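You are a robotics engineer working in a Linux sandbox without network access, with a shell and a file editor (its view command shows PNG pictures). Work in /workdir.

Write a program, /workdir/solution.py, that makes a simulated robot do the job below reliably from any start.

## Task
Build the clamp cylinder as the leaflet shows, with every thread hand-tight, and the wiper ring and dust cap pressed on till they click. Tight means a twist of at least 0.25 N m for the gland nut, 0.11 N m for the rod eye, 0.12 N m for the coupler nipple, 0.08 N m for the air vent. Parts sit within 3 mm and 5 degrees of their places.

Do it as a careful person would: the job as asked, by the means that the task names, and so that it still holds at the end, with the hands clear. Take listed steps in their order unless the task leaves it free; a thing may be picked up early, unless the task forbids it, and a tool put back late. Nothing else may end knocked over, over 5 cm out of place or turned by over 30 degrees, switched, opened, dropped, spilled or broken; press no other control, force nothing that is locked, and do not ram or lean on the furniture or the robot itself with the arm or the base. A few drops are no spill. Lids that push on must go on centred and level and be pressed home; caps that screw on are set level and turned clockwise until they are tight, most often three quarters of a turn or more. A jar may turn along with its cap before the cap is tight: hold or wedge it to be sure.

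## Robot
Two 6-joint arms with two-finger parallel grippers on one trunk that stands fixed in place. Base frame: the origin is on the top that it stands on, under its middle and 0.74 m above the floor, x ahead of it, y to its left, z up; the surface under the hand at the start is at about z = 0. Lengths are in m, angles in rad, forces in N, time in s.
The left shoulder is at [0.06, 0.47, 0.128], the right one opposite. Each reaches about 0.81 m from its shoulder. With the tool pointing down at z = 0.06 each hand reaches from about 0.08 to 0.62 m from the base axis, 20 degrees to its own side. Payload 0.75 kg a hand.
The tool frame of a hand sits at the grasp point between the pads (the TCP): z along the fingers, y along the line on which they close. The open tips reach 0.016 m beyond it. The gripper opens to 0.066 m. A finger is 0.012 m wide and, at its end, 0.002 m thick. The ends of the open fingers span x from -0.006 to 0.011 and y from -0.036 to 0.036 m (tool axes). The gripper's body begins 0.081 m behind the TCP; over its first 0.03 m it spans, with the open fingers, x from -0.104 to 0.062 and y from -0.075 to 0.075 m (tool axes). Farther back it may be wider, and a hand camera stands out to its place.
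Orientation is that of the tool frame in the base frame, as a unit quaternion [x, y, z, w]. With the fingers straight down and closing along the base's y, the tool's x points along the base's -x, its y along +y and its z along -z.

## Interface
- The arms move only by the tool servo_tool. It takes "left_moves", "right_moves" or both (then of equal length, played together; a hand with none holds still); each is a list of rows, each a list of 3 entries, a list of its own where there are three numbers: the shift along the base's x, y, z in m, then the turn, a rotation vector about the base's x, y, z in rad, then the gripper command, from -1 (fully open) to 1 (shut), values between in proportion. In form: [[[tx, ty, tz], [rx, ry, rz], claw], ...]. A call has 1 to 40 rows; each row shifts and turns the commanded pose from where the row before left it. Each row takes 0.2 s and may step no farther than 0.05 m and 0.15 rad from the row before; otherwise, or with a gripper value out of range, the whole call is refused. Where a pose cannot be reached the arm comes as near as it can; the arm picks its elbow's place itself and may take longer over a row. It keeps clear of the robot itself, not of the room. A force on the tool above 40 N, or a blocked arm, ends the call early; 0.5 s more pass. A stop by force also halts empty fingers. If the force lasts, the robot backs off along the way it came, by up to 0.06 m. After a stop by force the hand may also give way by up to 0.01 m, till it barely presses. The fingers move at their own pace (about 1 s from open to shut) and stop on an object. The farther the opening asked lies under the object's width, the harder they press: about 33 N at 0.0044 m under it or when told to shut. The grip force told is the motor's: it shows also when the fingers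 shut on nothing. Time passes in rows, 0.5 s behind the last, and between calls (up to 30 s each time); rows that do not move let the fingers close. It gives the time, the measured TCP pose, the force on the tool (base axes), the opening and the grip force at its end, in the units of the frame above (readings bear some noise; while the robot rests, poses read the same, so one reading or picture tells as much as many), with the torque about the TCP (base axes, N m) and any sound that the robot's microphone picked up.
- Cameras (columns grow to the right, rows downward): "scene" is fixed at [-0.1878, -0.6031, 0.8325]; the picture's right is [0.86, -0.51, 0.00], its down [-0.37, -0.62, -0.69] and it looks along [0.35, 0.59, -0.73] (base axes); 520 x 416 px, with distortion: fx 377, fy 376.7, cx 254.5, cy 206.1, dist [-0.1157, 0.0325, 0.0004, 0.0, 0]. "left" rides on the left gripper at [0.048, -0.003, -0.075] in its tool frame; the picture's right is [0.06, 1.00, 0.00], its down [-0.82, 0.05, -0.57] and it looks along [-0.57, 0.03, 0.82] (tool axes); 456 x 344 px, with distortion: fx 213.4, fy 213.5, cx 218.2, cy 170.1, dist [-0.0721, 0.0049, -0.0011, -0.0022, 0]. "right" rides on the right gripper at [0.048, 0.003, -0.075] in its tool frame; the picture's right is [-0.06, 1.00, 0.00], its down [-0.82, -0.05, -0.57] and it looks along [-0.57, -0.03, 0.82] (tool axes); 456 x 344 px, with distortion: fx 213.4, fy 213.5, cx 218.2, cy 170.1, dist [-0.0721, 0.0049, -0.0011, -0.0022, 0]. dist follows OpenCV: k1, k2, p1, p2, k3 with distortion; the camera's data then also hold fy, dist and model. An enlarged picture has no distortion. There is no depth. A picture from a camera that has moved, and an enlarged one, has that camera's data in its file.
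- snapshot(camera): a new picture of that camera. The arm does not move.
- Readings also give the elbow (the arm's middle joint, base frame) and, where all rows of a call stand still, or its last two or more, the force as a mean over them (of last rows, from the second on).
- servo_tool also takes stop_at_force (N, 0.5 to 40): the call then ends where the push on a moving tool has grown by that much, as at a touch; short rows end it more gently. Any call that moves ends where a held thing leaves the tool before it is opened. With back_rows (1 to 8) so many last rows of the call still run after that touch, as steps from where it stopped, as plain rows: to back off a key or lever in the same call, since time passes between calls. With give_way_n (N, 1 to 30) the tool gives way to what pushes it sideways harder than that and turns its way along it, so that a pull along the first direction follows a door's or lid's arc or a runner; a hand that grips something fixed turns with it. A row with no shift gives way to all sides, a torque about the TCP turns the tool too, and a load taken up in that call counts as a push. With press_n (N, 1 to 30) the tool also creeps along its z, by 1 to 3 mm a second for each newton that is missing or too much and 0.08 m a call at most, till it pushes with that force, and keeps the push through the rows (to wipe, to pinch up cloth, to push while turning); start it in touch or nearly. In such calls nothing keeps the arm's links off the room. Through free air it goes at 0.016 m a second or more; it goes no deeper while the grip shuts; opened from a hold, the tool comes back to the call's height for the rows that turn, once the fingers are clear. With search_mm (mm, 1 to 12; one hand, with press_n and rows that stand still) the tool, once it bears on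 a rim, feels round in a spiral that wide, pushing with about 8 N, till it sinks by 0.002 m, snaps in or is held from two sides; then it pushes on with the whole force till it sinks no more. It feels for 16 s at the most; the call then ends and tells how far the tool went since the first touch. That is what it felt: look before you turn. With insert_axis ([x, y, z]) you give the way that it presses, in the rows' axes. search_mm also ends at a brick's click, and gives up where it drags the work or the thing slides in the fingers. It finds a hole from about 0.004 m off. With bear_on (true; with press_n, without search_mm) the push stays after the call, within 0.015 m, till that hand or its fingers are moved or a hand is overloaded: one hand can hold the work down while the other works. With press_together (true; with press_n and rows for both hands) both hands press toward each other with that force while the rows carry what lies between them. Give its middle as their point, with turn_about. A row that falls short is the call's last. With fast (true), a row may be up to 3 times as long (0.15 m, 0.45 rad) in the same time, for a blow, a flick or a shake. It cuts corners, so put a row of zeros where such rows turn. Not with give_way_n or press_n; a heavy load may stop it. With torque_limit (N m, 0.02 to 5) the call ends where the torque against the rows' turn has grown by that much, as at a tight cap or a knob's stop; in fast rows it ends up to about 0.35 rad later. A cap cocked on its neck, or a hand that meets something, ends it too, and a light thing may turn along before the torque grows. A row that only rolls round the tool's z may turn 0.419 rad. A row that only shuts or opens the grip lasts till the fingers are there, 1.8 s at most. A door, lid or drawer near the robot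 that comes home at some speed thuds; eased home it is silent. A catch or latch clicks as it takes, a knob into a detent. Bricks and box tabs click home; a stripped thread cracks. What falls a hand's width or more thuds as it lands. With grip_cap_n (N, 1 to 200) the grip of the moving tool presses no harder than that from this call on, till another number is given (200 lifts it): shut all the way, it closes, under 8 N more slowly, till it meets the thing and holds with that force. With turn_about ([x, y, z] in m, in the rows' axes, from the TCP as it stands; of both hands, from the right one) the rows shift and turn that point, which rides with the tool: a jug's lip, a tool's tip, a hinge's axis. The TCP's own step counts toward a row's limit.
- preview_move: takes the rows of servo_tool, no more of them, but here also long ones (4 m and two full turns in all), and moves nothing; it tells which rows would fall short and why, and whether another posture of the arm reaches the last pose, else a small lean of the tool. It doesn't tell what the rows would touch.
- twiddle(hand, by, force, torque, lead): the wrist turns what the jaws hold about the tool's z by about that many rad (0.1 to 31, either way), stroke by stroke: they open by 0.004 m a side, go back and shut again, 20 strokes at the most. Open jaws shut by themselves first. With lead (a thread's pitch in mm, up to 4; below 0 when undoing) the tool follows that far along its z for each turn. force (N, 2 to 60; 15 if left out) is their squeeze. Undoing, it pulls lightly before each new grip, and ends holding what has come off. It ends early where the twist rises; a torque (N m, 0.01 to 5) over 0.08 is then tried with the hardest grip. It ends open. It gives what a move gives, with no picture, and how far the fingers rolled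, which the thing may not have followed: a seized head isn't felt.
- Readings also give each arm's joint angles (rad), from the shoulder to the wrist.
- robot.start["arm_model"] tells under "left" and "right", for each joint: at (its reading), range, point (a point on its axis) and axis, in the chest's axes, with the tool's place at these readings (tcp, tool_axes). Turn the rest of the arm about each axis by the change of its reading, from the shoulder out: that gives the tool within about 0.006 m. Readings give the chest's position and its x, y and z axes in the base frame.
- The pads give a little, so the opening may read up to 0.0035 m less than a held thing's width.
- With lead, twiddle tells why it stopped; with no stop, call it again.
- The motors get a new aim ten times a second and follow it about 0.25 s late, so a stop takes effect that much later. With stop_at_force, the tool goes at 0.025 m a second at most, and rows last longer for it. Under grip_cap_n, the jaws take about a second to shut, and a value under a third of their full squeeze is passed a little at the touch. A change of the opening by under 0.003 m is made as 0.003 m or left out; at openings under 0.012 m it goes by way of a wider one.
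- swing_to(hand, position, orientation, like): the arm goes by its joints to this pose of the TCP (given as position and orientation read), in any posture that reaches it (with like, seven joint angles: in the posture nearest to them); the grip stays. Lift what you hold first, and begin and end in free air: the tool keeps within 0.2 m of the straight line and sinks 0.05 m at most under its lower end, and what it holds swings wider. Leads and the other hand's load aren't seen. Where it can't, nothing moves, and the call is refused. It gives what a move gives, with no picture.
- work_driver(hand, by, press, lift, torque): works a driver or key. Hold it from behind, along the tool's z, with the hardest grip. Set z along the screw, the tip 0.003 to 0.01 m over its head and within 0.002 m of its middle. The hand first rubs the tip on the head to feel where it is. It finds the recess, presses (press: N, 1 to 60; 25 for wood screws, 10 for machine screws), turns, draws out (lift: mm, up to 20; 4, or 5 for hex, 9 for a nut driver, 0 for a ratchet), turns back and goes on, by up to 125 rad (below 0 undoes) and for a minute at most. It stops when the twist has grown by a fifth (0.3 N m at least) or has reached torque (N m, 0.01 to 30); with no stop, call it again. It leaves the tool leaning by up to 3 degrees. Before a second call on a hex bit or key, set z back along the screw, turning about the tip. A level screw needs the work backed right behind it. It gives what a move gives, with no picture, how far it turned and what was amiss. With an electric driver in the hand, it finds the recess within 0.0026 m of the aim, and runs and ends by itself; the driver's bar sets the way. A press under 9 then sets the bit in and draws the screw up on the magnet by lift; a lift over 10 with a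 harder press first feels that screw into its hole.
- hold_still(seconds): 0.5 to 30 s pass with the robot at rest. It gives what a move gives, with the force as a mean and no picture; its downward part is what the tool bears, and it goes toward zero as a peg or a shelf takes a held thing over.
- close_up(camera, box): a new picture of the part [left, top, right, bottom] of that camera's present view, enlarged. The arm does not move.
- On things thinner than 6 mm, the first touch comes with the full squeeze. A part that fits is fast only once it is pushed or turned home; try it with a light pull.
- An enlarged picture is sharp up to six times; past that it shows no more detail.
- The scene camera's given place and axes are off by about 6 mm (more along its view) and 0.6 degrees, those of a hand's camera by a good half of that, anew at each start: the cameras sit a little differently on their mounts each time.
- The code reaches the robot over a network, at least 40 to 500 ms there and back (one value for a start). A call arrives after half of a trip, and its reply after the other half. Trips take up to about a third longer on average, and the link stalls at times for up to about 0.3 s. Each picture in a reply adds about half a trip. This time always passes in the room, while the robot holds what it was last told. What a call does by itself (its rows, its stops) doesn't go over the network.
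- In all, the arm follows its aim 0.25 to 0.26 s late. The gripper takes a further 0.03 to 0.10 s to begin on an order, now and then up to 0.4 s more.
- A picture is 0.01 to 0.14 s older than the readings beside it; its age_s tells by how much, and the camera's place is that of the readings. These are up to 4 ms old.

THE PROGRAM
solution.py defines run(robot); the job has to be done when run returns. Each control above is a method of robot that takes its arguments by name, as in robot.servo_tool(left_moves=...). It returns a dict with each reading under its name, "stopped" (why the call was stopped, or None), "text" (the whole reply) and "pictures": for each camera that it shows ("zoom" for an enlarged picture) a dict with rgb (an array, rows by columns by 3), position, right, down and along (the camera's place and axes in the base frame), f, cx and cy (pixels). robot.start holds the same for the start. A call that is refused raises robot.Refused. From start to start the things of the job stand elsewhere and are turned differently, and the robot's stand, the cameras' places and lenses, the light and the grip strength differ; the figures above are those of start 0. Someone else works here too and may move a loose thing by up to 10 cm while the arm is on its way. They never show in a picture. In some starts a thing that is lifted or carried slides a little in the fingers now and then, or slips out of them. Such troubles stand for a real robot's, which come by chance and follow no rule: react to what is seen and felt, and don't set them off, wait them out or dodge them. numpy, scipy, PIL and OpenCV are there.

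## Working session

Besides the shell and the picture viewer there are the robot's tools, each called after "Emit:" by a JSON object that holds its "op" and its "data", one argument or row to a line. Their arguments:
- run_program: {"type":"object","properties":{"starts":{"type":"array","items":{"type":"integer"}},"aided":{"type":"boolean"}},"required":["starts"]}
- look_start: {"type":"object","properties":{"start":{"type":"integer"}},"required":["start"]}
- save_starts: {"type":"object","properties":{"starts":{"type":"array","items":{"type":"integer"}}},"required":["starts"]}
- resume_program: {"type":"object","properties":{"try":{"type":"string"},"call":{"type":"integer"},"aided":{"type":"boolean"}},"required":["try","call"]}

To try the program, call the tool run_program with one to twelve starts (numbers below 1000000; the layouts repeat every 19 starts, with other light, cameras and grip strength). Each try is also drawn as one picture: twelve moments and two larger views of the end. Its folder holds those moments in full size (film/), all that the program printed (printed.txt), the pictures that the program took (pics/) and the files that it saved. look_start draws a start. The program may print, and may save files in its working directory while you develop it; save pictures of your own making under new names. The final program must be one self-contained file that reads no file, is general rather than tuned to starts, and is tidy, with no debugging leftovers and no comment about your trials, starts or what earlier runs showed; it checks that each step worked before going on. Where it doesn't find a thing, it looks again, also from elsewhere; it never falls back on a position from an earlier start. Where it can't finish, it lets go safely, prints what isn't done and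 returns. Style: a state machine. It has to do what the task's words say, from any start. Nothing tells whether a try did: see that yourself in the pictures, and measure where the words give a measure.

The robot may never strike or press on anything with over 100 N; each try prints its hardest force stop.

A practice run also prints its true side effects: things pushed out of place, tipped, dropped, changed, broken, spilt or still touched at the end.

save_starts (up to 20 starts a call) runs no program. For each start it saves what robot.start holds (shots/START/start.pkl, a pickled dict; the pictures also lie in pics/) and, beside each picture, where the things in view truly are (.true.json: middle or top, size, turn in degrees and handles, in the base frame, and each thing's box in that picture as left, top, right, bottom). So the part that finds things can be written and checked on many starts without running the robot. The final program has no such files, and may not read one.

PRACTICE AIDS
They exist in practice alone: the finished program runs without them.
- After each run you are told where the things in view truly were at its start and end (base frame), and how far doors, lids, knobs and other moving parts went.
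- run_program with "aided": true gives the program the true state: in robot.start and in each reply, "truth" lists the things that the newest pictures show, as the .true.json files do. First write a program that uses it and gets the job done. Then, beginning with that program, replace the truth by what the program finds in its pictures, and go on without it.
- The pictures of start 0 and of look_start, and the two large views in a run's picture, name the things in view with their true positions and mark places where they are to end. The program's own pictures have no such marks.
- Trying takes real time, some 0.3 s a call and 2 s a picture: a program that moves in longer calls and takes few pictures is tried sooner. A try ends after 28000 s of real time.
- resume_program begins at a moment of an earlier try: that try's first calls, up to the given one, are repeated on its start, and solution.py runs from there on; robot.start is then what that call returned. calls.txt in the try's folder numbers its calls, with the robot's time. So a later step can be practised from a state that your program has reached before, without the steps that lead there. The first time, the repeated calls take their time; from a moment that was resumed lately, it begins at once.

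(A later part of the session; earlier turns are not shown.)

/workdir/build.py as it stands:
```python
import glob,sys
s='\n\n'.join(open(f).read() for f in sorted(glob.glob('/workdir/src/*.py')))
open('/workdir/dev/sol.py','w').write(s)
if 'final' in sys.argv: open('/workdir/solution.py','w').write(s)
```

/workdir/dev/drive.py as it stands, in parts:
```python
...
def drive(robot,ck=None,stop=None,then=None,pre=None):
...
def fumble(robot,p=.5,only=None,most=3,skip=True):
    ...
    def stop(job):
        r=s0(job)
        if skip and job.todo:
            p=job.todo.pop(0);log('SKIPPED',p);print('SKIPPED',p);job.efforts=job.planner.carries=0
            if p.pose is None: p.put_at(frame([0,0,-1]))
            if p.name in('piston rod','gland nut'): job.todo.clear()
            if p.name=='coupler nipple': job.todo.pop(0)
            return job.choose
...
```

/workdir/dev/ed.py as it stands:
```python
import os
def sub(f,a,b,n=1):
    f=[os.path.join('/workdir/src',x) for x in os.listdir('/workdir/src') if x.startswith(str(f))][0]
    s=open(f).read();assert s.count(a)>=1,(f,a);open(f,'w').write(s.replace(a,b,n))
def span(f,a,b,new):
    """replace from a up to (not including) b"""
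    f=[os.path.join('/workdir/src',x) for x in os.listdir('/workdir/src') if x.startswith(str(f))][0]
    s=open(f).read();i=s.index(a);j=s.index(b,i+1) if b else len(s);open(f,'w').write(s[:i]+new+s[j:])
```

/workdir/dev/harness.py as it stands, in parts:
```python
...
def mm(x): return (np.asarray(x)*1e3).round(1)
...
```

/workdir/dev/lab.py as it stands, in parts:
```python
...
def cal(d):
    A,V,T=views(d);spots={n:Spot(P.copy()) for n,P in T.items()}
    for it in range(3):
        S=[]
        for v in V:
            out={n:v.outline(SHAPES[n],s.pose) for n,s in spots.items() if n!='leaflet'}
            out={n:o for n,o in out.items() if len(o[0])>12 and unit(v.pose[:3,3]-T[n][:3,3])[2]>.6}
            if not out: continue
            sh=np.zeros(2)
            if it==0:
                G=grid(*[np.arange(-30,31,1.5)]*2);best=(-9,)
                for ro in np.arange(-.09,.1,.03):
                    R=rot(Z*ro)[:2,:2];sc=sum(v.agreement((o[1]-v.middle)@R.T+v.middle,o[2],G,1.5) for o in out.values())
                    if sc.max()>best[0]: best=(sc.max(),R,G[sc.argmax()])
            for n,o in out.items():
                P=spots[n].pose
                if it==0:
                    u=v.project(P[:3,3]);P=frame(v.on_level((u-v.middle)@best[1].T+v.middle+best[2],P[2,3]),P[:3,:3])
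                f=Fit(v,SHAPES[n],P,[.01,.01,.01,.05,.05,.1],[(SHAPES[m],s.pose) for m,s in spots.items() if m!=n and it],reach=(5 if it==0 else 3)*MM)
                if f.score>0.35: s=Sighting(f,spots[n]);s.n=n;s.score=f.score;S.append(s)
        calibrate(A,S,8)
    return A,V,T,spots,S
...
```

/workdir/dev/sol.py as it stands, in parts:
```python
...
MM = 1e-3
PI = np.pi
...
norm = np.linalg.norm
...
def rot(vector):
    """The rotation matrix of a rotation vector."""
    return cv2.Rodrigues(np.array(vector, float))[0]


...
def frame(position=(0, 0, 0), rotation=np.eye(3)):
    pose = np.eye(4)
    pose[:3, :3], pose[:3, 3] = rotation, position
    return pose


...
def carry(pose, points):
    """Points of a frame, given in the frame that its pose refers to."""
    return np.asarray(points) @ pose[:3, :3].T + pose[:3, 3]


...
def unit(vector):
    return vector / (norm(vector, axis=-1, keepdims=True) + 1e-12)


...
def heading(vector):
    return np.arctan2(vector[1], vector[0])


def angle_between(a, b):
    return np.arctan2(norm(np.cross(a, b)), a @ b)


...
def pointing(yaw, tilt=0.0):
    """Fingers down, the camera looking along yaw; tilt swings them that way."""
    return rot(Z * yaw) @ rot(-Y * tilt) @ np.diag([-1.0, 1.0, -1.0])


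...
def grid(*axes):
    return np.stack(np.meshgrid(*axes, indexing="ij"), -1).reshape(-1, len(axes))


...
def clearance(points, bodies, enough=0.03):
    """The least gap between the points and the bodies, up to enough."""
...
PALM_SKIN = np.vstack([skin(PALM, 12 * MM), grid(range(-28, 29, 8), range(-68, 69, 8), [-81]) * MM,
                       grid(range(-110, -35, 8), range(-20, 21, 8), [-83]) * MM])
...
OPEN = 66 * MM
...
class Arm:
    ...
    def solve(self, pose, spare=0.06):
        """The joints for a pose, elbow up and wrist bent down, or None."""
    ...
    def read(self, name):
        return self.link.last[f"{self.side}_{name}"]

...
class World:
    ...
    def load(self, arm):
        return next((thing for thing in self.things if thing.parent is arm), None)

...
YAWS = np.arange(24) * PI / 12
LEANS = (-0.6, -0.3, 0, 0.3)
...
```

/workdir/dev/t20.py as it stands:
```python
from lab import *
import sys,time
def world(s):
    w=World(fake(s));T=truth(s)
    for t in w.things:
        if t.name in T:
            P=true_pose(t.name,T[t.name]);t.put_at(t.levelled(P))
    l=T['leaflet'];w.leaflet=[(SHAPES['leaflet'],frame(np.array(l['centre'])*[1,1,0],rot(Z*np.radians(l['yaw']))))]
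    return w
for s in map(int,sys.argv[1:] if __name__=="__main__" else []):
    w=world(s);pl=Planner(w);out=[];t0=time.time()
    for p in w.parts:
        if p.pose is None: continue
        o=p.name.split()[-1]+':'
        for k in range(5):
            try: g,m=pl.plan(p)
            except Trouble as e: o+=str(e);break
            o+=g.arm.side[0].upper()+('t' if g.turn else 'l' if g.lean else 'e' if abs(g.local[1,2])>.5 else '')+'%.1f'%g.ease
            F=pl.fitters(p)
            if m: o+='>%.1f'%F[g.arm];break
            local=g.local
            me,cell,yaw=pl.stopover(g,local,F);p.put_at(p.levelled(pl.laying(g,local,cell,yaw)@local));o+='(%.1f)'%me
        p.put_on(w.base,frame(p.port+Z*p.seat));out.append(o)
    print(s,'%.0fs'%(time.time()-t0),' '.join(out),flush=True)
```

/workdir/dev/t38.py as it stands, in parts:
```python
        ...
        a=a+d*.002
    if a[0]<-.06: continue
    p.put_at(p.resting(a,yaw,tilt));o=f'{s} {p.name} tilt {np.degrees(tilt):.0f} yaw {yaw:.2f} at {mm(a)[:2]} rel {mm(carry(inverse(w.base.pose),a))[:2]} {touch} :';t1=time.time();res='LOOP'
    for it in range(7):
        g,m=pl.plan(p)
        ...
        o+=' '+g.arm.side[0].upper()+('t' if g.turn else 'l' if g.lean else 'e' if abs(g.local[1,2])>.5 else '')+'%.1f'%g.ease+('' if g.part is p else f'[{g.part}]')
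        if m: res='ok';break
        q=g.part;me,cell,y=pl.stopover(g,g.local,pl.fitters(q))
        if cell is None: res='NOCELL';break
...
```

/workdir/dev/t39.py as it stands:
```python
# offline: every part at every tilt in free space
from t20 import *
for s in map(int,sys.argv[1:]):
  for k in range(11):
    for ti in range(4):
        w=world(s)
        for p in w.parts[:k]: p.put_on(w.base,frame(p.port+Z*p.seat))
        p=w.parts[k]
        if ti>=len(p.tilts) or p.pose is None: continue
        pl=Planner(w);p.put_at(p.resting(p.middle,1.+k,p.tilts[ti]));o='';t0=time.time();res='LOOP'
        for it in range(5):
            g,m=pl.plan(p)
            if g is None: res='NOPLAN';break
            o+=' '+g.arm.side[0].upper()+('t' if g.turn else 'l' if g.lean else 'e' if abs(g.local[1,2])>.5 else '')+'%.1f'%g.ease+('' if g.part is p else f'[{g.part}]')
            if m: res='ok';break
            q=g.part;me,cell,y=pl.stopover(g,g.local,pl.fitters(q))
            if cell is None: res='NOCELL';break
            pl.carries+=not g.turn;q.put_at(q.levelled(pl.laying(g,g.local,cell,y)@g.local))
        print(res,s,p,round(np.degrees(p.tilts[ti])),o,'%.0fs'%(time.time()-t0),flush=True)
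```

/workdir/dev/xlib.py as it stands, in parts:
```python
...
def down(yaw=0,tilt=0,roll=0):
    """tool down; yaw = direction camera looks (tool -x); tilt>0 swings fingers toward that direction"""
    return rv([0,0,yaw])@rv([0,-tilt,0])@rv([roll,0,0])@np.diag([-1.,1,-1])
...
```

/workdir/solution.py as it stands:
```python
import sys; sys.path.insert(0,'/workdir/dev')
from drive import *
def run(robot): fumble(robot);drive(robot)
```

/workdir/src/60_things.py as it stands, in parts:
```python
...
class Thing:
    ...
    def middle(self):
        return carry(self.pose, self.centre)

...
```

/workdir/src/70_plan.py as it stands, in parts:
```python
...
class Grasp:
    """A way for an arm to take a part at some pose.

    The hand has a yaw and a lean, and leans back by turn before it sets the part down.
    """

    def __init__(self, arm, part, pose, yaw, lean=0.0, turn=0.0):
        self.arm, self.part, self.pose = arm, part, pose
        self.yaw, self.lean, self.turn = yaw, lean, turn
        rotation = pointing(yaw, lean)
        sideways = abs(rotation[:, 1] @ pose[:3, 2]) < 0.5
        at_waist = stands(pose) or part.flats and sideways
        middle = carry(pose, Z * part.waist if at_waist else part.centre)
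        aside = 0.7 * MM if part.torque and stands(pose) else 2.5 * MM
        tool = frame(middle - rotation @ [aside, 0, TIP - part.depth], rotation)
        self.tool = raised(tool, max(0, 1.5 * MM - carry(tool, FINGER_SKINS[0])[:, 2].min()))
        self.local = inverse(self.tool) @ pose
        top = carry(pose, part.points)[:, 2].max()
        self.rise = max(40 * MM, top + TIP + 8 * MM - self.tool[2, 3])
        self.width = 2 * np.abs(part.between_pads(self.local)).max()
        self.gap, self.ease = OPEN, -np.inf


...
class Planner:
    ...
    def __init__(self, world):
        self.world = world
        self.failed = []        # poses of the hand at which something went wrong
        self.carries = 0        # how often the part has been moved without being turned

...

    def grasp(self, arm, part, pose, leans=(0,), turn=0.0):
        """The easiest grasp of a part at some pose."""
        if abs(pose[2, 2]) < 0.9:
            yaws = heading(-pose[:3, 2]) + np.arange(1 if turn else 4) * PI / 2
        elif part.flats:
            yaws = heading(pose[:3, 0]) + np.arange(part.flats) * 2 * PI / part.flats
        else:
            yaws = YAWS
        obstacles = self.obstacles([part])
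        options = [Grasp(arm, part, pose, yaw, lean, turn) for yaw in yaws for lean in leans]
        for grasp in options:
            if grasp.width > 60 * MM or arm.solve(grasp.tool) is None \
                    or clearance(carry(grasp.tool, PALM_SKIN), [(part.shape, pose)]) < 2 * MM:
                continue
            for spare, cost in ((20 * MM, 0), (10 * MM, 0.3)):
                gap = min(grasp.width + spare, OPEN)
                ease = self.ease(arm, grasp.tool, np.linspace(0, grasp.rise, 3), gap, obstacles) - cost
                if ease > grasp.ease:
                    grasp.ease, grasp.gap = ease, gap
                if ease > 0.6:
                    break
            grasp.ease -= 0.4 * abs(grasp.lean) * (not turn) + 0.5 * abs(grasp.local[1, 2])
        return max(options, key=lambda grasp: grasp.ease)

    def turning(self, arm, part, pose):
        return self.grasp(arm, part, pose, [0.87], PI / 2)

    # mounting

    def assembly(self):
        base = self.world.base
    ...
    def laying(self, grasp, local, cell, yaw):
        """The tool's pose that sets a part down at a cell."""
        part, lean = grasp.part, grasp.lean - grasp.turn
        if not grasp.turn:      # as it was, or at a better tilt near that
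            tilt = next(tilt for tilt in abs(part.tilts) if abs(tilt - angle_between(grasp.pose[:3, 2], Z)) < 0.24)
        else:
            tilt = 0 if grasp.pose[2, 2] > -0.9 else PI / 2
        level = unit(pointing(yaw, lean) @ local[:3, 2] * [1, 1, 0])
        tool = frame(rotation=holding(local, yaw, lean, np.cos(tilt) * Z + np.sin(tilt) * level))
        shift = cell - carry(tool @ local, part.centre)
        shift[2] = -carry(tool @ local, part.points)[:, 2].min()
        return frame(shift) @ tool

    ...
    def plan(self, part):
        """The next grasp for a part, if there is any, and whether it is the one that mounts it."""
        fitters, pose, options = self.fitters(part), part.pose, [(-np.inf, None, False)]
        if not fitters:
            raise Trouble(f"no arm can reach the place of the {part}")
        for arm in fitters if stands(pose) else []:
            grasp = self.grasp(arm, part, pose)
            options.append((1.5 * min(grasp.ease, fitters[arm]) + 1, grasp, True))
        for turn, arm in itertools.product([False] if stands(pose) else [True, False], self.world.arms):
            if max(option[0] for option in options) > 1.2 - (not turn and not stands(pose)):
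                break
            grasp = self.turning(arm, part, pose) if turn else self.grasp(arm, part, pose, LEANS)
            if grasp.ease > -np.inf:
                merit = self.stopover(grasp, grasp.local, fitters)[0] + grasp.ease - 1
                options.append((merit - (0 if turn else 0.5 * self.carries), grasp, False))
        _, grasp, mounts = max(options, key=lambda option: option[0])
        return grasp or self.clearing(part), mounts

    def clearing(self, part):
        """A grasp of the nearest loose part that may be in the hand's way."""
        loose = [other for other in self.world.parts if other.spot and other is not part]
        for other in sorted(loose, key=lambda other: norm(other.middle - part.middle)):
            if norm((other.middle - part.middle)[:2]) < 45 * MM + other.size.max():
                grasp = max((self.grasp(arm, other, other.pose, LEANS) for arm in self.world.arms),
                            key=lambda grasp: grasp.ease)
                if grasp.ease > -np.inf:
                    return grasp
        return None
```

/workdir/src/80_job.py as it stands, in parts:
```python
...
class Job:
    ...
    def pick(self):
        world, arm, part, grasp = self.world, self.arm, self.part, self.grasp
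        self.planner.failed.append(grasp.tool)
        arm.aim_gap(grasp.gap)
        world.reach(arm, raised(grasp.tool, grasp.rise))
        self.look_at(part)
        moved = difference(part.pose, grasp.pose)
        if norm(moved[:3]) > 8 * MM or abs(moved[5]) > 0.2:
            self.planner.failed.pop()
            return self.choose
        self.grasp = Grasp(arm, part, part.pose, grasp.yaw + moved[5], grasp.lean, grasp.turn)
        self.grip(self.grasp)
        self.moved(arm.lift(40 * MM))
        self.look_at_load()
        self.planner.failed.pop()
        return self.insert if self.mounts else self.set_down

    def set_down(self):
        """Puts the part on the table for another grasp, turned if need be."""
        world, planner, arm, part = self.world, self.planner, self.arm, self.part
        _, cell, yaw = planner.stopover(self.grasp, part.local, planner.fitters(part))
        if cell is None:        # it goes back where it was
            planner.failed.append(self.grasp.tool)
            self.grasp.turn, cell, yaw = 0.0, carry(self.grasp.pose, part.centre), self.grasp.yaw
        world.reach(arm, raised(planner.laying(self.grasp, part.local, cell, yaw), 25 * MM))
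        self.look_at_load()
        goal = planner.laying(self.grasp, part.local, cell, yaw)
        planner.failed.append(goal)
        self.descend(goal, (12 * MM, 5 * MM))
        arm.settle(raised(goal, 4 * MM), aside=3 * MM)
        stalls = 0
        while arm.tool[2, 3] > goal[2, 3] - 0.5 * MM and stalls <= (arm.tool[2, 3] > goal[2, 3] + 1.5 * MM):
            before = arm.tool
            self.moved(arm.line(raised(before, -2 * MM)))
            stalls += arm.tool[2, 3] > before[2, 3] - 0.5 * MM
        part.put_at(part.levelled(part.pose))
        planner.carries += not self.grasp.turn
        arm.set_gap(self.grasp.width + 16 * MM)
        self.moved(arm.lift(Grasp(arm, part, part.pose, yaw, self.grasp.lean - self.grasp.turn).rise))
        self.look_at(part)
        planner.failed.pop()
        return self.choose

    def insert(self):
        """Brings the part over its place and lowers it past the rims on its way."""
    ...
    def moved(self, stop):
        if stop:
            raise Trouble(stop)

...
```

View /tmp/a.png

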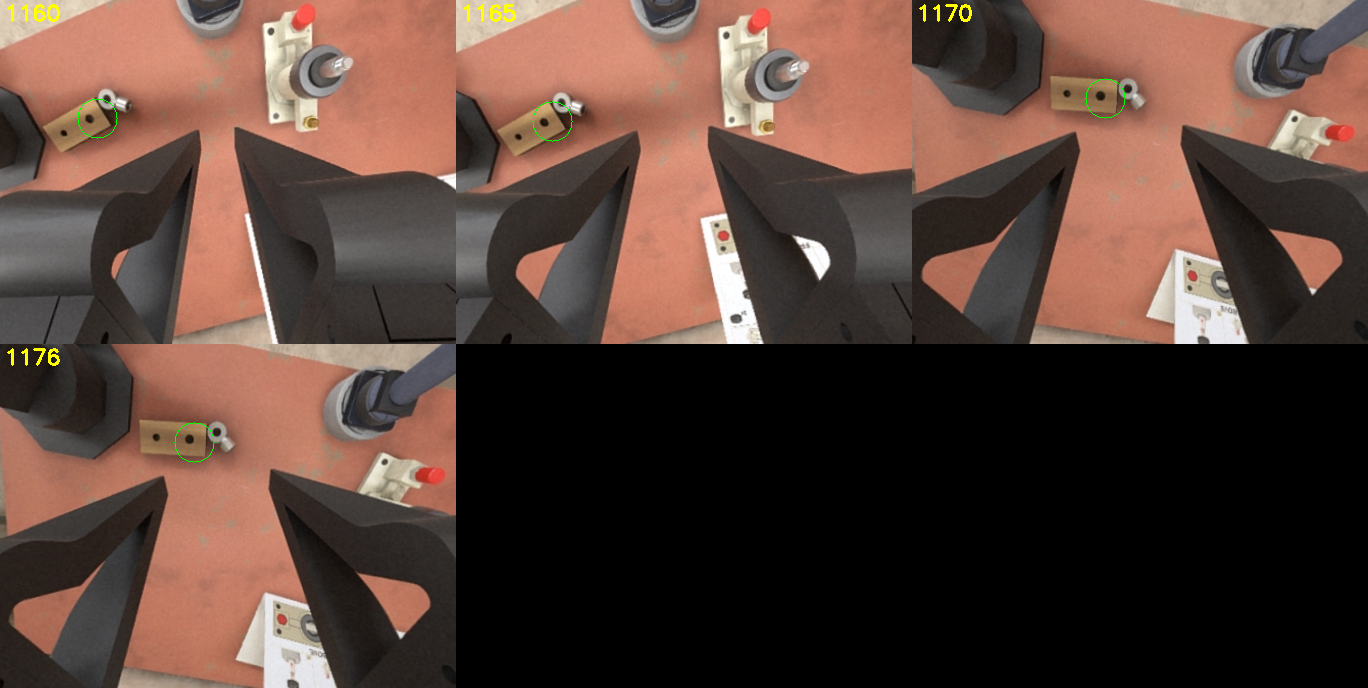

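```bash
cd /workdir/dev; python3 - <<'E'
from ed import *
sub(70,'''    The hand has a yaw and a lean, and leans back by turn before it sets the part down.
    """

    def __init__(self, arm, part, pose, yaw, lean=0.0, turn=0.0):
        self.arm, self.part, self.pose = arm, part, pose
        self.yaw, self.lean, self.turn = yaw, lean, turn
''','''    The hand has a yaw and a lean, and leans back by turn before it sets the part down.
    It holds the part at its waist or middle, or off that along the part's axis.
    """

    def __init__(self, arm, part, pose, yaw, lean=0.0, turn=0.0, off=0.0):
        self.arm, self.part, self.pose = arm, part, pose
        self.yaw, self.lean, self.turn, self.off = yaw, lean, turn, off
''')
sub(70,"middle = carry(pose, Z * part.waist if at_waist else part.centre)","middle = carry(pose, Z * off + (Z * part.waist if at_waist and not off else part.centre))")
span(70,'    def grasp(self','    def turning(','''    def grasp(self, arm, part, pose, leans=(0,), turn=0.0):
        """The easiest grasp of a part at some pose that is square to it."""
        if abs(pose[2, 2]) < 0.9:
            yaws = heading(-pose[:3, 2]) + np.arange(1 if turn else 4) * PI / 2
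        elif part.flats:
            yaws = heading(pose[:3, 0]) + np.arange(part.flats) * 2 * PI / part.flats
        else:
            yaws = YAWS
        return self.easiest([Grasp(arm, part, pose, yaw, lean, turn) for yaw in yaws for lean in leans])

    def easiest(self, grasps, spares=(20 * MM, 10 * MM)):
        """The easiest of some grasps of a part, with the opening that it needs."""
        part = grasps[0].part
        obstacles = self.obstacles([part])
        for grasp in grasps:
            if grasp.width > 60 * MM or grasp.arm.solve(grasp.tool) is None \\
                    or clearance(carry(grasp.tool, PALM_SKIN), [(part.shape, grasp.pose)]) < 2 * MM:
                continue
            for spare in spares:
                gap = min(grasp.width + spare, OPEN)
                ease = self.ease(grasp.arm, grasp.tool, np.linspace(0, grasp.rise, 3), gap, obstacles)
                ease -= 30 * (20 * MM - spare)
                if ease > grasp.ease:
                    grasp.ease, grasp.gap = ease, gap
                if ease > 0.6:
                    break
            grasp.ease -= 0.4 * abs(grasp.lean) * (not grasp.turn) + 0.5 * abs(grasp.local[1, 2])
        return max(grasps, key=lambda grasp: grasp.ease)

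''')
span(70,'    def clearing(',None,'''    def freeing(self, part):
        """A grasp for a cornered part: askew or by an end, or else of a loose part beside it."""
        pose, arms = part.pose, self.world.arms
        offs = np.array([0, -0.33, 0.33] if abs(pose[2, 2]) < 0.9 else [0]) * part.size[2]
        ways = grid(heading(pose[:3, 2]) + YAWS, (-0.6, -0.3, 0, 0.4, 0.8), [0], offs)
        grasp = self.easiest([Grasp(arm, part, pose, *way) for arm in arms for way in ways], [8 * MM])
        near = [other for other in self.world.parts if other.spot and other is not part
                and norm((other.middle - part.middle)[:2]) < 45 * MM + other.size.max()]
        for other in near if grasp.ease < -0.5 else []:
            options = [self.grasp(arm, other, other.pose, LEANS) for arm in arms]
            grasp = max([grasp] + options, key=lambda grasp: grasp.ease)
        return grasp if grasp.ease > -np.inf else None
''')
sub(70,'self.clearing(part)','self.freeing(part)')
span(70,'        part, lean = grasp.part, grasp.lean - grasp.turn','        tool = frame(rotation=holding','''        part, lean, was = grasp.part, grasp.lean - grasp.turn, angle_between(grasp.pose[:3, 2], Z)
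        if grasp.turn:      # a squat part need not be quite upright
            tilt = PI / 2 if was > 2.7 else 0.15 * (part.size[2] < part.size[0])
            level = -rot(Z * yaw) @ X
        else:               # as it was, or at a better tilt near that
            tilt = next(tilt for tilt in abs(part.tilts) if abs(tilt - was) < 0.24)
            level = unit(pointing(yaw, lean) @ local[:3, 2] * [1, 1, 0])
''')
sub(80,"grasp.yaw + moved[5], grasp.lean, grasp.turn)","grasp.yaw + moved[5], grasp.lean, grasp.turn, grasp.off)")
E
cd ..; python3 build.py; cd dev; python3 - <<'E'
s=open('t38.py').read()
s=s.replace("    if a[0]<-.06: continue\n","    if a[0]<-.06 or not touch: continue\n").replace("for it in range(7):","for it in range(3):").replace("        if m: res='ok';break\n","        if m or g.part is p: res='ok';o+=f' off {mm(g.off)} skew {g.local[1,2]:.2f}';break\n")
open('t40.py','w').write(s)
E
(python3 t40.py 1 400 > /tmp/a.txt 2>&1 & python3 t40.py 2 400 > /tmp/b.txt 2>&1; wait); cat /tmp/a.txt /tmp/b.txt | cut -d' ' -f1 | sort | uniq -c;   cat /tmp/a.txt /tmp/b.txt | grep -v "^ok"; cat /tmp/a.txt /tmp/b.txt | grep "^ok" | grep -E "[0-9]\[|off -?[1-9]|skew -?0.[1-8]" | head -30
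```

```text
      2 LOOP
      1 NOPLAN
    191 ok
LOOP 3 coupler nipple tilt 103 yaw 5.08 at [115.9   9.8] rel [-76.9 -13. ] ['cylinder body'] : L1.0[piston rod] L1.0[piston rod] L1.0[piston rod] 10s
NOPLAN 11 stop tube tilt 0 yaw 1.65 at [ 70.1 -66.1] rel [ 6.2 50.9] ['cylinder body'] : 1s
LOOP 3 air vent tilt 90 yaw 0.34 at [165.9  76.4] rel [ -2.  -49.4] ['cylinder body'] : L1.0[piston rod] L1.0[piston rod] L1.0[piston rod] 7s
ok 3 coupler nipple tilt 90 yaw 4.04 at [ 104.9 -152.9] rel [-238.6  -33.2] ['fitting holder'] : Re0.1 off 13.2 skew 0.71 1s
ok 1 coupler nipple tilt 103 yaw 2.01 at [ 386.8 -113.3] rel [33.9 55.2] ['cylinder body'] : Rl-0.1 off -13.2 skew 0.69 1s
ok 3 air vent tilt 90 yaw 2.74 at [169.   87.6] rel [  9.7 -50.2] ['cylinder body'] : L1.0[piston rod] Ll-1.2 off 0.0 skew -1.00 6s
ok 5 rod eye tilt 97 yaw 2.09 at [58.1 75.9] rel [-75.4 -45.6] ['cylinder body'] : Ll0.1 off 17.1 skew 0.50 2s
ok 18 coupler nipple tilt 103 yaw 3.74 at [120.3  22.7] rel [-133.    33.8] ['piston rod'] : L0.9[piston rod] Rl-0.6 off 0.0 skew 0.00 8s
ok 11 dust cap tilt 90 yaw 5.18 at [ 114.6 -362.1] rel [  -6.6 -248.2] ['robot'] : Rl0.2 off -7.5 skew 0.50 1s
ok 18 air vent tilt 90 yaw 1.43 at [ 239.2 -124.7] rel [ 37.  -49.5] ['cylinder body'] : R0.9[rod eye] Rl-1.2 off -9.9 skew -0.97 5s
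ok 11 stop tube tilt 90 yaw 0.95 at [ 61.4 346.2] rel [ 76.3 457.2] ['robot'] : Ll0.1 off 9.6 skew 0.71 1s
ok 12 coupler nipple tilt 90 yaw 5.83 at [ 30.8 -60.8] rel [ 69.8 -90.8] ['robot'] : Rl-0.3 off 13.2 skew -0.26 2s
ok 0 rod eye tilt -82 yaw 2.77 at [72.1 22.3] rel [72.1 75.7] ['robot'] : L-0.4 off 17.1 skew -0.00 1s
ok 3 coupler nipple tilt 103 yaw 2.62 at [110.5   5.1] rel [-82.5  -8.6] ['cylinder body'] : Rl-0.2 off -13.2 skew -0.49 1s
ok 7 air vent tilt 90 yaw 3.77 at [ 228.9 -180.9] rel [117.4  70.6] ['coupler nipple'] : Re0.2 off 9.9 skew 0.50 2s
ok 4 coupler nipple tilt 103 yaw 4.13 at [ 175.6 -433.7] rel [634.6  30.5] ['robot'] : Rl0.1 off -13.2 skew 0.69 1s
ok 6 coupler nipple tilt 103 yaw 1.12 at [ 240.1 -122.9] rel [-10.4  53.6] ['cylinder body'] : Rl-0.2 off -13.2 skew -0.69 2s
ok 3 air vent tilt 90 yaw 0.35 at [165.7  75.5] rel [ -2.8 -49.3] ['cylinder body'] : L1.0[piston rod] Ll-0.4 off 9.9 skew 0.87 7s
ok 1 piston rod tilt 95 yaw 2.12 at [130.7 380.3] rel [349.5 513. ] ['robot'] : Ll0.0 off 52.3 skew 0.70 0s
ok 12 coupler nipple tilt 103 yaw 5.60 at [ 12.9 -65.9] rel [  77.  -107.9] ['robot'] : Rl-0.0 off 13.2 skew 0.00 1s
ok 7 air vent tilt 90 yaw 2.87 at [ 231.4 -201.4] rel [136.7  78. ] ['coupler nipple'] : Re0.2 off -9.9 skew 0.71 2s
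ok 18 air vent tilt 90 yaw 2.42 at [ 139.4 -182.4] rel [ -29.  -144.1] ['fitting holder'] : Re0.2 off 9.9 skew 0.50 2s
ok 5 air vent tilt 90 yaw 4.05 at [ 103.8 -156.5] rel [-308.6  -87.3] ['fitting holder'] : Re-0.4 off 9.9 skew 0.71 1s
ok 5 coupler nipple tilt 103 yaw 5.10 at [121.3 -38.2] rel [-190.6 -106.8] ['piston rod'] : R1.0[piston rod] L0.9 off 0.0 skew -0.00 6s
ok 11 rod eye tilt -82 yaw 4.38 at [ 166.7 -405. ] rel [  36.4 -300.3] ['robot'] : Rl0.2 off -17.1 skew 0.50 1s
ok 2 rod eye tilt -82 yaw 2.72 at [  56.7 -212.8] rel [189.4 -29.1] ['fitting holder'] : Rl-0.6 off -17.1 skew -0.70 1s
ok 12 return spring tilt 90 yaw 1.50 at [130.7  77.6] rel [-79.8  -8.5] ['cylinder body'] : Ll-1.2 off -16.8 skew 0.50 1s
ok 18 rod eye tilt -82 yaw 4.39 at [ 221.5 -119.1] rel [ 18.7 -51.9] ['cylinder body'] : Rl-1.5 off 17.1 skew -0.50 1s
ok 12 wiper ring tilt 90 yaw 0.64 at [418.1 -90.3] rel [ 51.9 297.2] ['leaflet'] : Rl-0.5 off 3.8 skew 0.50 1s
ok 18 air vent tilt 90 yaw 2.78 at [ 138.6 -253.9] rel [   0.5 -209.1] ['fitting holder'] : R0.9[rod eye] Rl0.9[gland nut] Re-0.6 off -9.9 skew -1.00 7s
ok 6 coupler nipple tilt 90 yaw 0.84 at [ 143.8 -253.1] rel [-69.7 204.3] ['fitting holder'] : Rl0.3 off 13.2 skew -0.00 1s
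ok 1 air vent tilt 90 yaw 0.72 at [ 106.5 -154.8] rel [-134.3  283.1] ['fitting holder'] : Ll0.1 off -9.9 skew 0.50 2s
ok 11 coupler nipple tilt 103 yaw 5.62 at [ 189.8 -120. ] rel [113.4 -24.9] ['cylinder body'] : Rl0.3 off -13.2 skew -0.25 2s
```

```bash
cd /workdir/dev; python3 - <<'E'
from ed import *
sub(70,'''        near = [other for other in self.world.parts if other.spot and other is not part
''','''        near = [other for other in self.world.parts if other.spot and other not in [part, *self.carried]
''')
sub(70,"        self.carries = 0        # how often the part has been moved without being turned","        self.carried = []       # the parts that have been moved without being turned")
sub(70,"0.5 * self.carries","0.5 * self.carried.count(part)")
sub(80,"planner.carries += not self.grasp.turn","planner.carried += [] if self.grasp.turn else [part]")
E
sed -i 's/pl.carries+=not g.turn;/pl.carried+=[] if g.turn else [q];/' t38.py t39.py t40.py; sed -i 's/job.efforts=job.planner.carries=0/job.efforts=0/' drive.py
cat >> drive.py <<'E'
    job.planner.__dict__.setdefault('carried',[])
    if job.grasp: job.grasp.__dict__.setdefault('off',0.)
E
cd ..; python3 build.py; cat > solution.py <<'E'
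import sys; sys.path.insert(0,'/workdir/dev')
from drive import *
def run(robot): drive(robot,'053_start92/546',stop=lambda j,n:n=='choose' and j.todo[0].name=='stop tube')
E
```

```text
(no output)
```

Emit:
{"op": "resume_program", "data": {
  "try": "053_start92",
  "call": 546
}}

```text
start 92: the program ran to its end; ended at 1152 s after 95 calls; force stops 0; side effects: none; picture: runs/054_start92/film.png
truly, at the start (base frame, m): cylinder body middle [0.204, 0.225, 0.056], turned 91.0 degrees; piston rod middle [0.068, 0.28, 0.08], turned -121.0 degrees; stop tube middle [0.058, 0.072, 0.015], turned 32.0 degrees; return spring middle [0.263, 0.403, 0.027], turned 37.0 degrees; guide bush middle [0.339, 0.229, 0.011], turned -172.0 degrees; rod seal middle [0.086, 0.179, 0.004], turned -53.0 degrees; coupler nipple middle [0.166, -0.37, 0.011], turned -94.0 degrees; air vent middle [0.277, -0.068, 0.009], turned -30.0 degrees; dust cap middle [0.382, -0.137, 0.011], turned -15.0 degrees; gland nut middle [0.174, 0.065, 0.02], turned 116.0 degrees; wiper ring middle [0.004, -0.19, 0.006], turned -59.0 degrees; rod eye middle [0.34, 0.038, 0.011], turned -67.0 degrees; leaflet middle [0.501, 0.219, 0.133], turned -94.0 degrees
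truly, at the end (base frame, m): cylinder body middle [0.202, 0.227, 0.056], turned 91.0 degrees; piston rod middle [0.202, 0.215, 0.104], turned -43.0 degrees; stop tube middle [0.058, 0.072, 0.015], turned 32.0 degrees; return spring middle [0.263, 0.403, 0.027], turned 37.0 degrees; guide bush middle [0.339, 0.229, 0.011], turned -172.0 degrees; rod seal middle [0.086, 0.179, 0.004], turned -53.0 degrees; air vent middle [0.204, 0.156, 0.095], turned 46.0 degrees; dust cap middle [0.201, 0.29, 0.076], turned 44.0 degrees; gland nut middle [0.323, 0.492, 0.02], turned -170.0 degrees; wiper ring middle [0.004, -0.19, 0.006], turned -59.0 degrees; rod eye middle [0.334, 0.038, 0.011], turned -65.0 degrees; leaflet middle [0.501, 0.219, 0.133], turned -94.0 degrees; fitting holder middle [0.1, -0.175, 0.01], turned -90.0 degrees
pick: stopped in row 6 (left hand): the held thing left the tool; the commanded pose is now the measured one
```

```bash
cd /workdir; cut -c1-190 runs/054_start92/dbg.txt | grep -v -E "zoom.*q0.[0-4]| - $" | tail -120; grep -n "gland nut" runs/053_start92/dbg.txt | grep -E "q(0.[7-9]|1)" | head; for c in 0069 0188 0300 0402 0515; do ls runs/053_start92/ck_* | head -0; done; python3 - <<'E'
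import sys;sys.path.insert(0,'/workdir/dev')
import glob,pickle,sol
for p in sorted(glob.glob('/workdir/runs/053_start92/ck_*choose*'))[:22]:
    j=pickle.load(open(p,'rb'))[1];t=j.world.parts[8];print(p[-25:],None if t.pose is None else t.middle.round(3))
E
```

```text
== choose piston rod call 546 t990 
   547 t993 servo l 7  [293.4 336.1 309.1] F 0 -1 -4 Tz 0.07 roll -0.503 gap 15.8 0   
   549 t998 servo l 16  [293.7 335.5 313.1] F -3 1 -4 Tz 0.09 roll -2.161 gap 15.8 0   
   zoom 552 piston rod q0.82 e0.49 n212 [ 24.3 329.4  14.1] 
   553 t1006 servo l 24  [151.3 133.5 310.3] F -1 5 -4 Tz -0.09 roll 1.058 gap 15.8 0   
   555 t1011 servo l 14  [298.9 467.2 309.2] F 4 1 3 Tz 0.1 roll 0.03 gap 15.8 0   
   556 t1018 servo r 31  [167.2 -41.8 309.9] F -2 -5 -4 Tz -0.06 roll -2.028 gap 38.9 0   
   zoom 558 piston rod q1.06 e0.67 n87 [ 30.2 335.2  14.4] 
   plan left yaw -2.54 lean 0.0 turn 0.0 ease 0.56 gap 26.0 mounts False cpu 7.8
== pick piston rod call 558 t1018 [ 97.3 381.1  21.4] tilt 95.0
   559 t1027 servo r 31  [ 312.4 -460.9  309.3] F 4 0 3 Tz 0.08 roll -0.012 gap 38.9 0   
   560 t1033 servo l 23  [-10.4 318.5  65.3] F -1 -3 0 Tz 0.07 roll -0.525 gap 26.1 0   
== choose piston rod call 561 t1033 [ 92.6 390.   21.4] tilt 95.0
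   plan left yaw -2.43 lean 0.0 turn 0.0 ease 0.59 gap 26.0 mounts False cpu 0.5
== pick piston rod call 561 t1033 [ 92.6 390.   21.4] tilt 95.0
   562 t1035 servo l 1  [ -6.6 316.1  61.6] F 1 4 -0 Tz -0.08 roll -0.452 gap 26.1 0   
   564 t1037 servo l 4  [ -4.8 312.5  35.1] F -1 0 3 Tz -0.1 roll -0.447 gap 26.1 0   
   565 t1038 servo l 2  [ -5.5 314.6  23.2] F 1 -1 3 Tz -0.03 roll -0.422 gap 26.1 0   
   566 t1039 servo l 1  [ -4.5 315.4  18.4] F -1 1 2 Tz 0.0 roll -0.438 gap 26.1 0   
     settled True [-0.6  0.5  4.  -2.5 -3.4  5.4] -> [ 0.5  1.3 -0.8 -2.   1.1  2.5] in 1
   567 t1040 servo l 2 {'grip_cap_n': 200} [ -4.3 315.7  17.9] F -2 -1 -2 Tz 0.09 roll -0.447 gap 15.8 33   
   568 t1042 servo l 7  [ -4.5 316.2  51.1] F 0 2 0 Tz 0.03 roll -0.447 gap 0.0 26 stopped in row 6 (left hand): the held thing left the tool; the commanded pose is now the measured one  
!! TROUBLE pick stopped in row 6 (left hand): the held thing left the tool; the commanded pose is now the measured one
== recover piston rod call 568 t1042 [ 91.8 391.5  54.6] tilt 94.8
   569 t1043 servo l 2  [ -4.5 316.2  51.1] F 0 2 0 Tz 0.03 roll -0.447 gap 15.8 0   
   570 t1045 servo l 6  [ -4.6 317.2  79.2] F -0 -0 -3 Tz -0.05 roll -0.44 gap 15.8 0   
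== choose piston rod call 570 t1045 
   571 t1050 servo l 18  [192.  334.  311.4] F 1 -3 3 Tz 0.09 roll -1.03 gap 15.8 0   
   zoom 573 piston rod q0.96 e0.65 n192 [  3.7 315.1  13.8] 
   plan left yaw -2.44 lean -0.6 turn 0.0 ease 0.71 gap 38.0 mounts False cpu 4.2
== pick piston rod call 573 t1050 [-56.6 263.9  21.4] tilt 95.0
   574 t1057 servo l 12  [  0.7 321.6  69. ] F 0 -1 2 Tz -0.03 roll -0.211 gap 38.0 0   
   zoom 575 piston rod q0.98 e0.75 n158 [  1.9 314.4  13.6] [-2.3 -0.6 -0.7 -1.2  1.4 -3.8]
   576 t1059 servo l 4  [  0.8 322.8  40. ] F -0 -1 2 Tz -0.02 roll -0.182 gap 38.0 0   
   577 t1060 servo l 2  [  1.5 321.7  31.3] F -0 -1 3 Tz -0.03 roll -0.173 gap 38.0 0   
   578 t1061 servo l 1  [  1.8 322.1  25.9] F 0 -0 2 Tz 0.06 roll -0.171 gap 38.0 0   
     settled True [ 0.3  0.   5.  -5.6 -2.7 -0.3] -> [ 0.6  0.4 -0.5 -3.8 -3.  -2.5] in 1
   579 t1062 servo l 2 {'grip_cap_n': 200} [  2.3 322.2  25.6] F -1 -2 0 Tz 0.01 roll -0.171 gap 17.5 33   
   580 t1064 servo l 7  [  3.3 324.3  60.1] F 1 0 -13 Tz -0.08 roll -0.201 gap 17.5 33   
   581 HELD piston rod True e [0.4, 0.41, 0.54, 0.45, 0.46, 0.39, 0.53, 0.44, 0.49] n [145, 141] [-58.9   0.3 -47.6] axis [724.8  -8.8 689. ] change [  0.7   0.4  -5.6   0.9 -71.1 -12.5]
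== set_down piston rod call 581 t1064 [-58.5 263.3  60.2] tilt 98.4
   582 t1071 servo l 21  [243.4  84.2  51.3] F 0 -0 -1 Tz 0.04 roll -0.965 gap 17.5 33   
   583 HELD piston rod True e [0.45, 0.38, 0.45, 0.43, 0.44, 0.42, 0.45, 0.36, 0.41, 0.27, 0.44, 0.35, 0.34, 0.62] n [149, 135] [-41.5  -0.9 -56.8] axis [526.6   5.7 850.1] change [  17.4   
   584 t1073 servo l 3  [240.7  82.8  31.9] F -0 7 -3 Tz -0.03 roll -0.833 gap 17.5 33   
   585 t1074 servo l 1  [242.   81.6  29.1] F -0 2 -2 Tz 0.04 roll -0.812 gap 17.5 33   
   586 t1075 servo l 1  [241.7  81.1  28.2] F -0 1 4 Tz -0.02 roll -0.81 gap 17.5 33   
   587 t1076 servo l 1  [241.8  81.   28.1] F 0 -2 6 Tz -0.07 roll -0.81 gap 17.5 32   
     settled True [ 0.6 -0.8  2.9 -5.7 -4.3  2.6] -> [ 0.4 -1.4  1.9 -6.9 -5.6 -0.6] in 2
   588 t1076 servo l 1  [241.8  81.   28.1] F -0 1 7 Tz -0.01 roll -0.81 gap 17.5 32   
   589 t1077 servo l 1  [241.8  81.   28.1] F -1 3 10 Tz -0.51 roll -0.81 gap 17.5 33   
   590 t1078 servo l 2  [241.8  81.   28.1] F 0 3 6 Tz -0.21 roll -0.81 gap 34.3 0   
   591 t1080 servo l 8  [241.2  84.   59.2] F 0 -1 -4 Tz 0.05 roll -0.871 gap 34.3 0   
   592 t1082 servo l 4  [241.3  84.1  70.6] F -0 0 -3 Tz 0.0 roll -0.89 gap 34.3 0   
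   zoom 593 piston rod q1.05 e0.59 n196 [245.6  68.   13.8] [ 0.2 -0.8 -0.4 -1.7  3.   2.7]
== choose piston rod call 593 t1082 [176.7  28.7  21.4] tilt 95.0
   plan left yaw -2.62 lean 0.87 turn 1.6 ease 0.64 gap 38.0 mounts False cpu 0.2
== pick piston rod call 593 t1082 [176.7  28.7  21.4] tilt 95.0
   594 t1089 servo l 28  [253.6  77.1  82.2] F 1 -0 2 Tz -0.01 roll -2.131 gap 38.3 0   
   596 t1091 servo l 5  [250.3  76.4  44.7] F -2 2 2 Tz 0.05 roll -2.206 gap 38.3 0   
   597 t1092 servo l 1  [253.   74.2  39.6] F 0 -0 2 Tz 0.06 roll -2.217 gap 38.3 0   
   598 t1093 servo l 1  [250.2  77.1  31.3] F 1 -1 3 Tz -0.07 roll -2.234 gap 38.3 0   
     settled True [ 1.3 -2.4  7.5 -6.1 -5.5  4.8] -> [-1.6  0.8 -0.9 -0.   2.8 -3.4] in 1
   599 t1094 servo l 2 {'grip_cap_n': 200} [249.4  77.6  30.5] F -1 1 2 Tz 0.12 roll -2.234 gap 17.5 33   
   600 t1096 servo l 7  [247.8  81.1  57.6] F -0 0 -8 Tz 0.11 roll -2.171 gap 17.5 33   
   601 t1097 servo l 4  [248.9  81.1  70.8] F -1 -0 -8 Tz 0.09 roll -2.143 gap 17.5 33   
   602 HELD piston rod True e [0.05, 0.0, -0.03, 0.04, 0.05, 0.03, 0.01, 0.03, -0.03, -0.12, 0.05, 0.04, -0.01, -0.04, -0.15, -0.01, 0.07, -0.02, -0.13, -0.04, -0.0, -0.02, 0.18, 0.02, 0.05,
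== set_down piston rod call 602 t1097 [171.9  32.4  31.7] tilt 77.4
   603 t1105 servo l 26  [167.2  59.  132.2] F 0 -0 -2 Tz -0.1 roll 0.684 gap 17.5 33   
   604 HELD piston rod True e [0.17, -0.05, 0.32, -0.09, 0.15, -0.1, 0.02, 0.4, 0.11, -0.0, 0.04, -0.07, -0.01, 0.09, -0.02, 0.05, -0.01, 0.08] n [44, 48] [-37.6   0.2  90.1] axis [ 461.    
   605 t1108 servo l 3  [163.3  61.3 114.6] F -1 0 -2 Tz -0.05 roll 0.684 gap 17.5 33   
   606 t1108 servo l 1  [161.6  61.2 107.5] F 0 -1 -1 Tz 0.01 roll 0.675 gap 17.5 33   
     settled True [-1.3  0.3  0.6  2.7  4.6  1. ] -> [-1.3  0.3  0.6  2.7  4.6  1. ] in 0
   607 t1109 servo l 1  [161.6  60.9 105.8] F 1 -0 -1 Tz 0.01 roll 0.674 gap 17.5 34   
   608 t1110 servo l 1  [161.3  60.9 103.8] F 0 0 -2 Tz 0.02 roll 0.672 gap 17.5 33   
   609 t1111 servo l 1  [161.5  60.7 101. ] F -1 -0 -2 Tz 0.03 roll 0.67 gap 17.5 33   
   610 t1112 servo l 2  [160.7  61.  101.3] F -1 2 -1 Tz 0.02 roll 0.67 gap 34.3 0   
   611 t1115 servo l 13  [160.9  60.8 175.5] F -0 -0 -4 Tz -0.05 roll 0.74 gap 34.3 0   
   zoom 612 piston rod q1.24 e0.87 n395 [158.9  51.5  80. ] [ 5.5 -3.5  0.2 -0.8 -1.5  0. ]
== choose piston rod call 612 t1115 [159.   51.4   0. ] tilt 0.0
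   plan left yaw 4.97 lean 0 turn 0.0 ease 0.99 gap 37.4 mounts True cpu 0.2
== pick piston rod call 612 t1115 [159.   51.4   0. ] tilt 0.0
   613 t1120 servo l 14  [162.5  61.6 183.3] F 1 -4 1 Tz 0.09 roll 0.049 gap 37.3 0   
   zoom 614 piston rod q1.04 e0.74 n274 [159.   52.   80.1] [ 0.2  0.6  0.4 -0.2 -2.1  0.2]
   615 t1122 servo l 8  [160.5  61.6 127. ] F 0 -1 2 Tz 0.08 roll 0.049 gap 37.3 0   
   616 t1123 servo l 3  [159.7  61.6 111.1] F 0 -2 2 Tz 0.08 roll 0.047 gap 37.3 0   
   617 t1124 servo l 1  [159.6  61.6 105.1] F 0 1 2 Tz 0.03 roll 0.047 gap 37.3 0   
     settled True [-0.8 -0.2  5.3 -8.7 -1.3 -3.1] -> [-0.9 -0.3 -0.8  2.4  1.4 -3.3] in 1
   618 t1125 servo l 2 {'grip_cap_n': 200} [160.   62.3 104. ] F 0 0 -1 Tz -0.02 roll 0.047 gap 17.5 33   
   619 t1127 servo l 7  [159.6  63.9 132.8] F 1 -0 -7 Tz -0.06 roll 0.049 gap 17.5 33   
   620 t1129 servo l 4  [159.8  63.5 144.1] F -0 -0 -8 Tz -0.05 roll 0.049 gap 17.5 34   
   621 HELD piston rod True e [0.65] n [122] [  0.7  -0.7 103.5] axis [  16.9    2.4 -999.9] change [-0.3 -0.5 -0.6  0.9 -8.4  0.2]
== insert piston rod call 621 t1129 [157.8  55.1  40.4] tilt 1.1
   622 t1132 servo l 10  [204.7 220.9 233.9] F 3 -4 -2 Tz 0.07 roll 0.016 gap 17.5 34   
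   623 HELD piston rod True e [0.67] n [120] [  0.2  -0.2 103.2] axis [  18.6   -1.5 -999.8] change [-0.5  0.5 -0.4 -3.8 -1.7 -0.8]
   zoom 624 cylinder body q1.07 e0.73 n271 [209.9 225.9  57.4] [ 0.1 -0.3  0.9 -0.2  0.8  1. ]
   625 t1134 servo l 4  [204.6 222.7 219.6] F 3 -5 -2 Tz 0.05 roll 0.012 gap 17.5 33   
     lower to 116.0 True [ -1.    0.2 117.1]
   626 t1135 servo l 1  [206.2 223.9 218.7] F 1 -3 -1 Tz 0.07 roll 0.007 gap 17.5 33   
   627 t1136 servo l 1  [205.7 225.2 218.7] F -1 3 -6 Tz 0.09 roll 0.007 gap 17.5 32   
   628 t1137 servo l 1  [203.8 223.9 218.5] F -2 3 -7 Tz 0.0 roll 0.007 gap 17.5 33   
   629 t1138 servo l 1  [205.2 223.4 218. ] F -1 3 -6 Tz -0.02 roll 0.007 gap 17.5 33   
     settled True [-0.7 -0.5  1.1 -4.6 -5.2 -1.6] -> [-0.1  0.  -0.5  0.6 -5.1 -5.8] in 4
   630 t1139 servo l 3  [205.8 222.1 211.1] F -1 0 -2 Tz -0.06 roll 0.009 gap 17.5 33   
   631 t1140 servo l 1  [205.9 222.9 209.4] F 1 -3 -2 Tz -0.06 roll 0.01 gap 17.5 33   
     lower to 107.0 True [ -0.4  -0.3 106.8]
   632 t1141 servo l 4  [205.5 223.8 194.9] F 1 -2 -2 Tz 0.07 roll 0.01 gap 17.5 34   
   633 t1142 servo l 4  [204.6 224.2 182.7] F 1 0 -2 Tz 0.04 roll 0.009 gap 17.5 33   
   634 t1144 servo l 4  [205.8 223.3 168.6] F 0 -0 -1 Tz -0.07 roll 0.009 gap 17.5 33   
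   635 t1145 servo l 4  [205.1 224.2 154.2] F 1 -1 -2 Tz -0.07 roll 0.009 gap 17.5 33   
   636 t1147 servo l 4  [205.3 223.6 139.8] F 0 1 -3 Tz 0.05 roll 0.009 gap 17.5 33   
   637 t1148 servo l 4  [205.6 223.5 128.1] F 0 0 -2 Tz 0.01 roll 0.009 gap 17.5 33   
     lower to 25.0 True [-0.3 -0.3 25.4]
== fasten piston rod call 637 t1148 [210.2 214.3  25.4] tilt 0.1
== let_go piston rod call 637 t1148 [210.2 214.3  25.4] tilt 0.1
   638 t1149 servo l 2  [204.8 224.  128. ] F -1 2 -3 Tz -0.02 roll 0.009 gap 26.4 0   
   639 t1151 servo l 7  [204.9 223.  163.6] F 1 0 -3 Tz -0.07 roll 0.01 gap 26.4 0   
== check piston rod call 639 t1151 [209.9 214.6  25.4] tilt 0.1
   zoom 640 cylinder body q1.05 e0.71 n239 [209.7 226.5  57.6] [-0.2  0.6  1.   2.7  1.3  1.5]
   641 MOUNTED piston rod True e [0.66] n [151] [ 0.2  0.4 24.5] axis [  -4.9   -3.1 1000. ] change [ 0.2  0.4 -0.9  4.4 -4.9  0.2]
== choose stop tube call 641 t1151 [62.9 73.2  0. ] tilt 0.0
41:   zoom 22 gland nut q1.11 e0.92 n367 [184.4  74.5  23.2] [-0.8  0.3  3.7 11.7  0.4  0. ]
488:   zoom 336 gland nut q1.00 e0.76 n391 [179.7  64.3  20. ] [-0.3 -0.2  0.5 -1.7 -3.   0.5]
509:   zoom 354 gland nut q1.01 e0.76 n388 [336.2 489.7  20.2] [ 0.2  0.5  0.7  1.1 -0.3  0.2]
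2/ck_0073_choose_vent.pkl [0.179 0.064 0.02 ]
2/ck_0092_choose_vent.pkl [0.179 0.064 0.02 ]
2/ck_0106_choose_vent.pkl [0.179 0.064 0.02 ]
2/ck_0134_choose_vent.pkl [0.179 0.064 0.02 ]
2/ck_0146_choose_vent.pkl [0.179 0.064 0.02 ]
2/ck_0161_choose_vent.pkl [0.179 0.064 0.02 ]
2/ck_0182_choose_vent.pkl [0.179 0.064 0.02 ]
2/ck_0202_choose_vent.pkl [0.179 0.064 0.02 ]
ck_0265_choose_nipple.pkl [0.179 0.064 0.02 ]
ck_0283_choose_nipple.pkl [0.18  0.064 0.02 ]
ck_0298_choose_nipple.pkl [0.18  0.064 0.02 ]
ck_0316_choose_nipple.pkl [0.18  0.065 0.02 ]
ck_0354_choose_nipple.pkl [0.336 0.49  0.02 ]
ck_0366_choose_nipple.pkl [0.336 0.49  0.02 ]
ck_0402_choose_nipple.pkl [0.336 0.49  0.02 ]
92/ck_0473_choose_cap.pkl [0.336 0.49  0.02 ]
92/ck_0492_choose_cap.pkl [0.336 0.49  0.02 ]
92/ck_0515_choose_rod.pkl [0.336 0.49  0.02 ]
92/ck_0533_choose_rod.pkl [0.336 0.49  0.02 ]
92/ck_0546_choose_rod.pkl [0.336 0.49  0.02 ]
92/ck_0567_choose_rod.pkl [0.336 0.49  0.02 ]
92/ck_0569_choose_rod.pkl [0.336 0.49  0.02 ]
```

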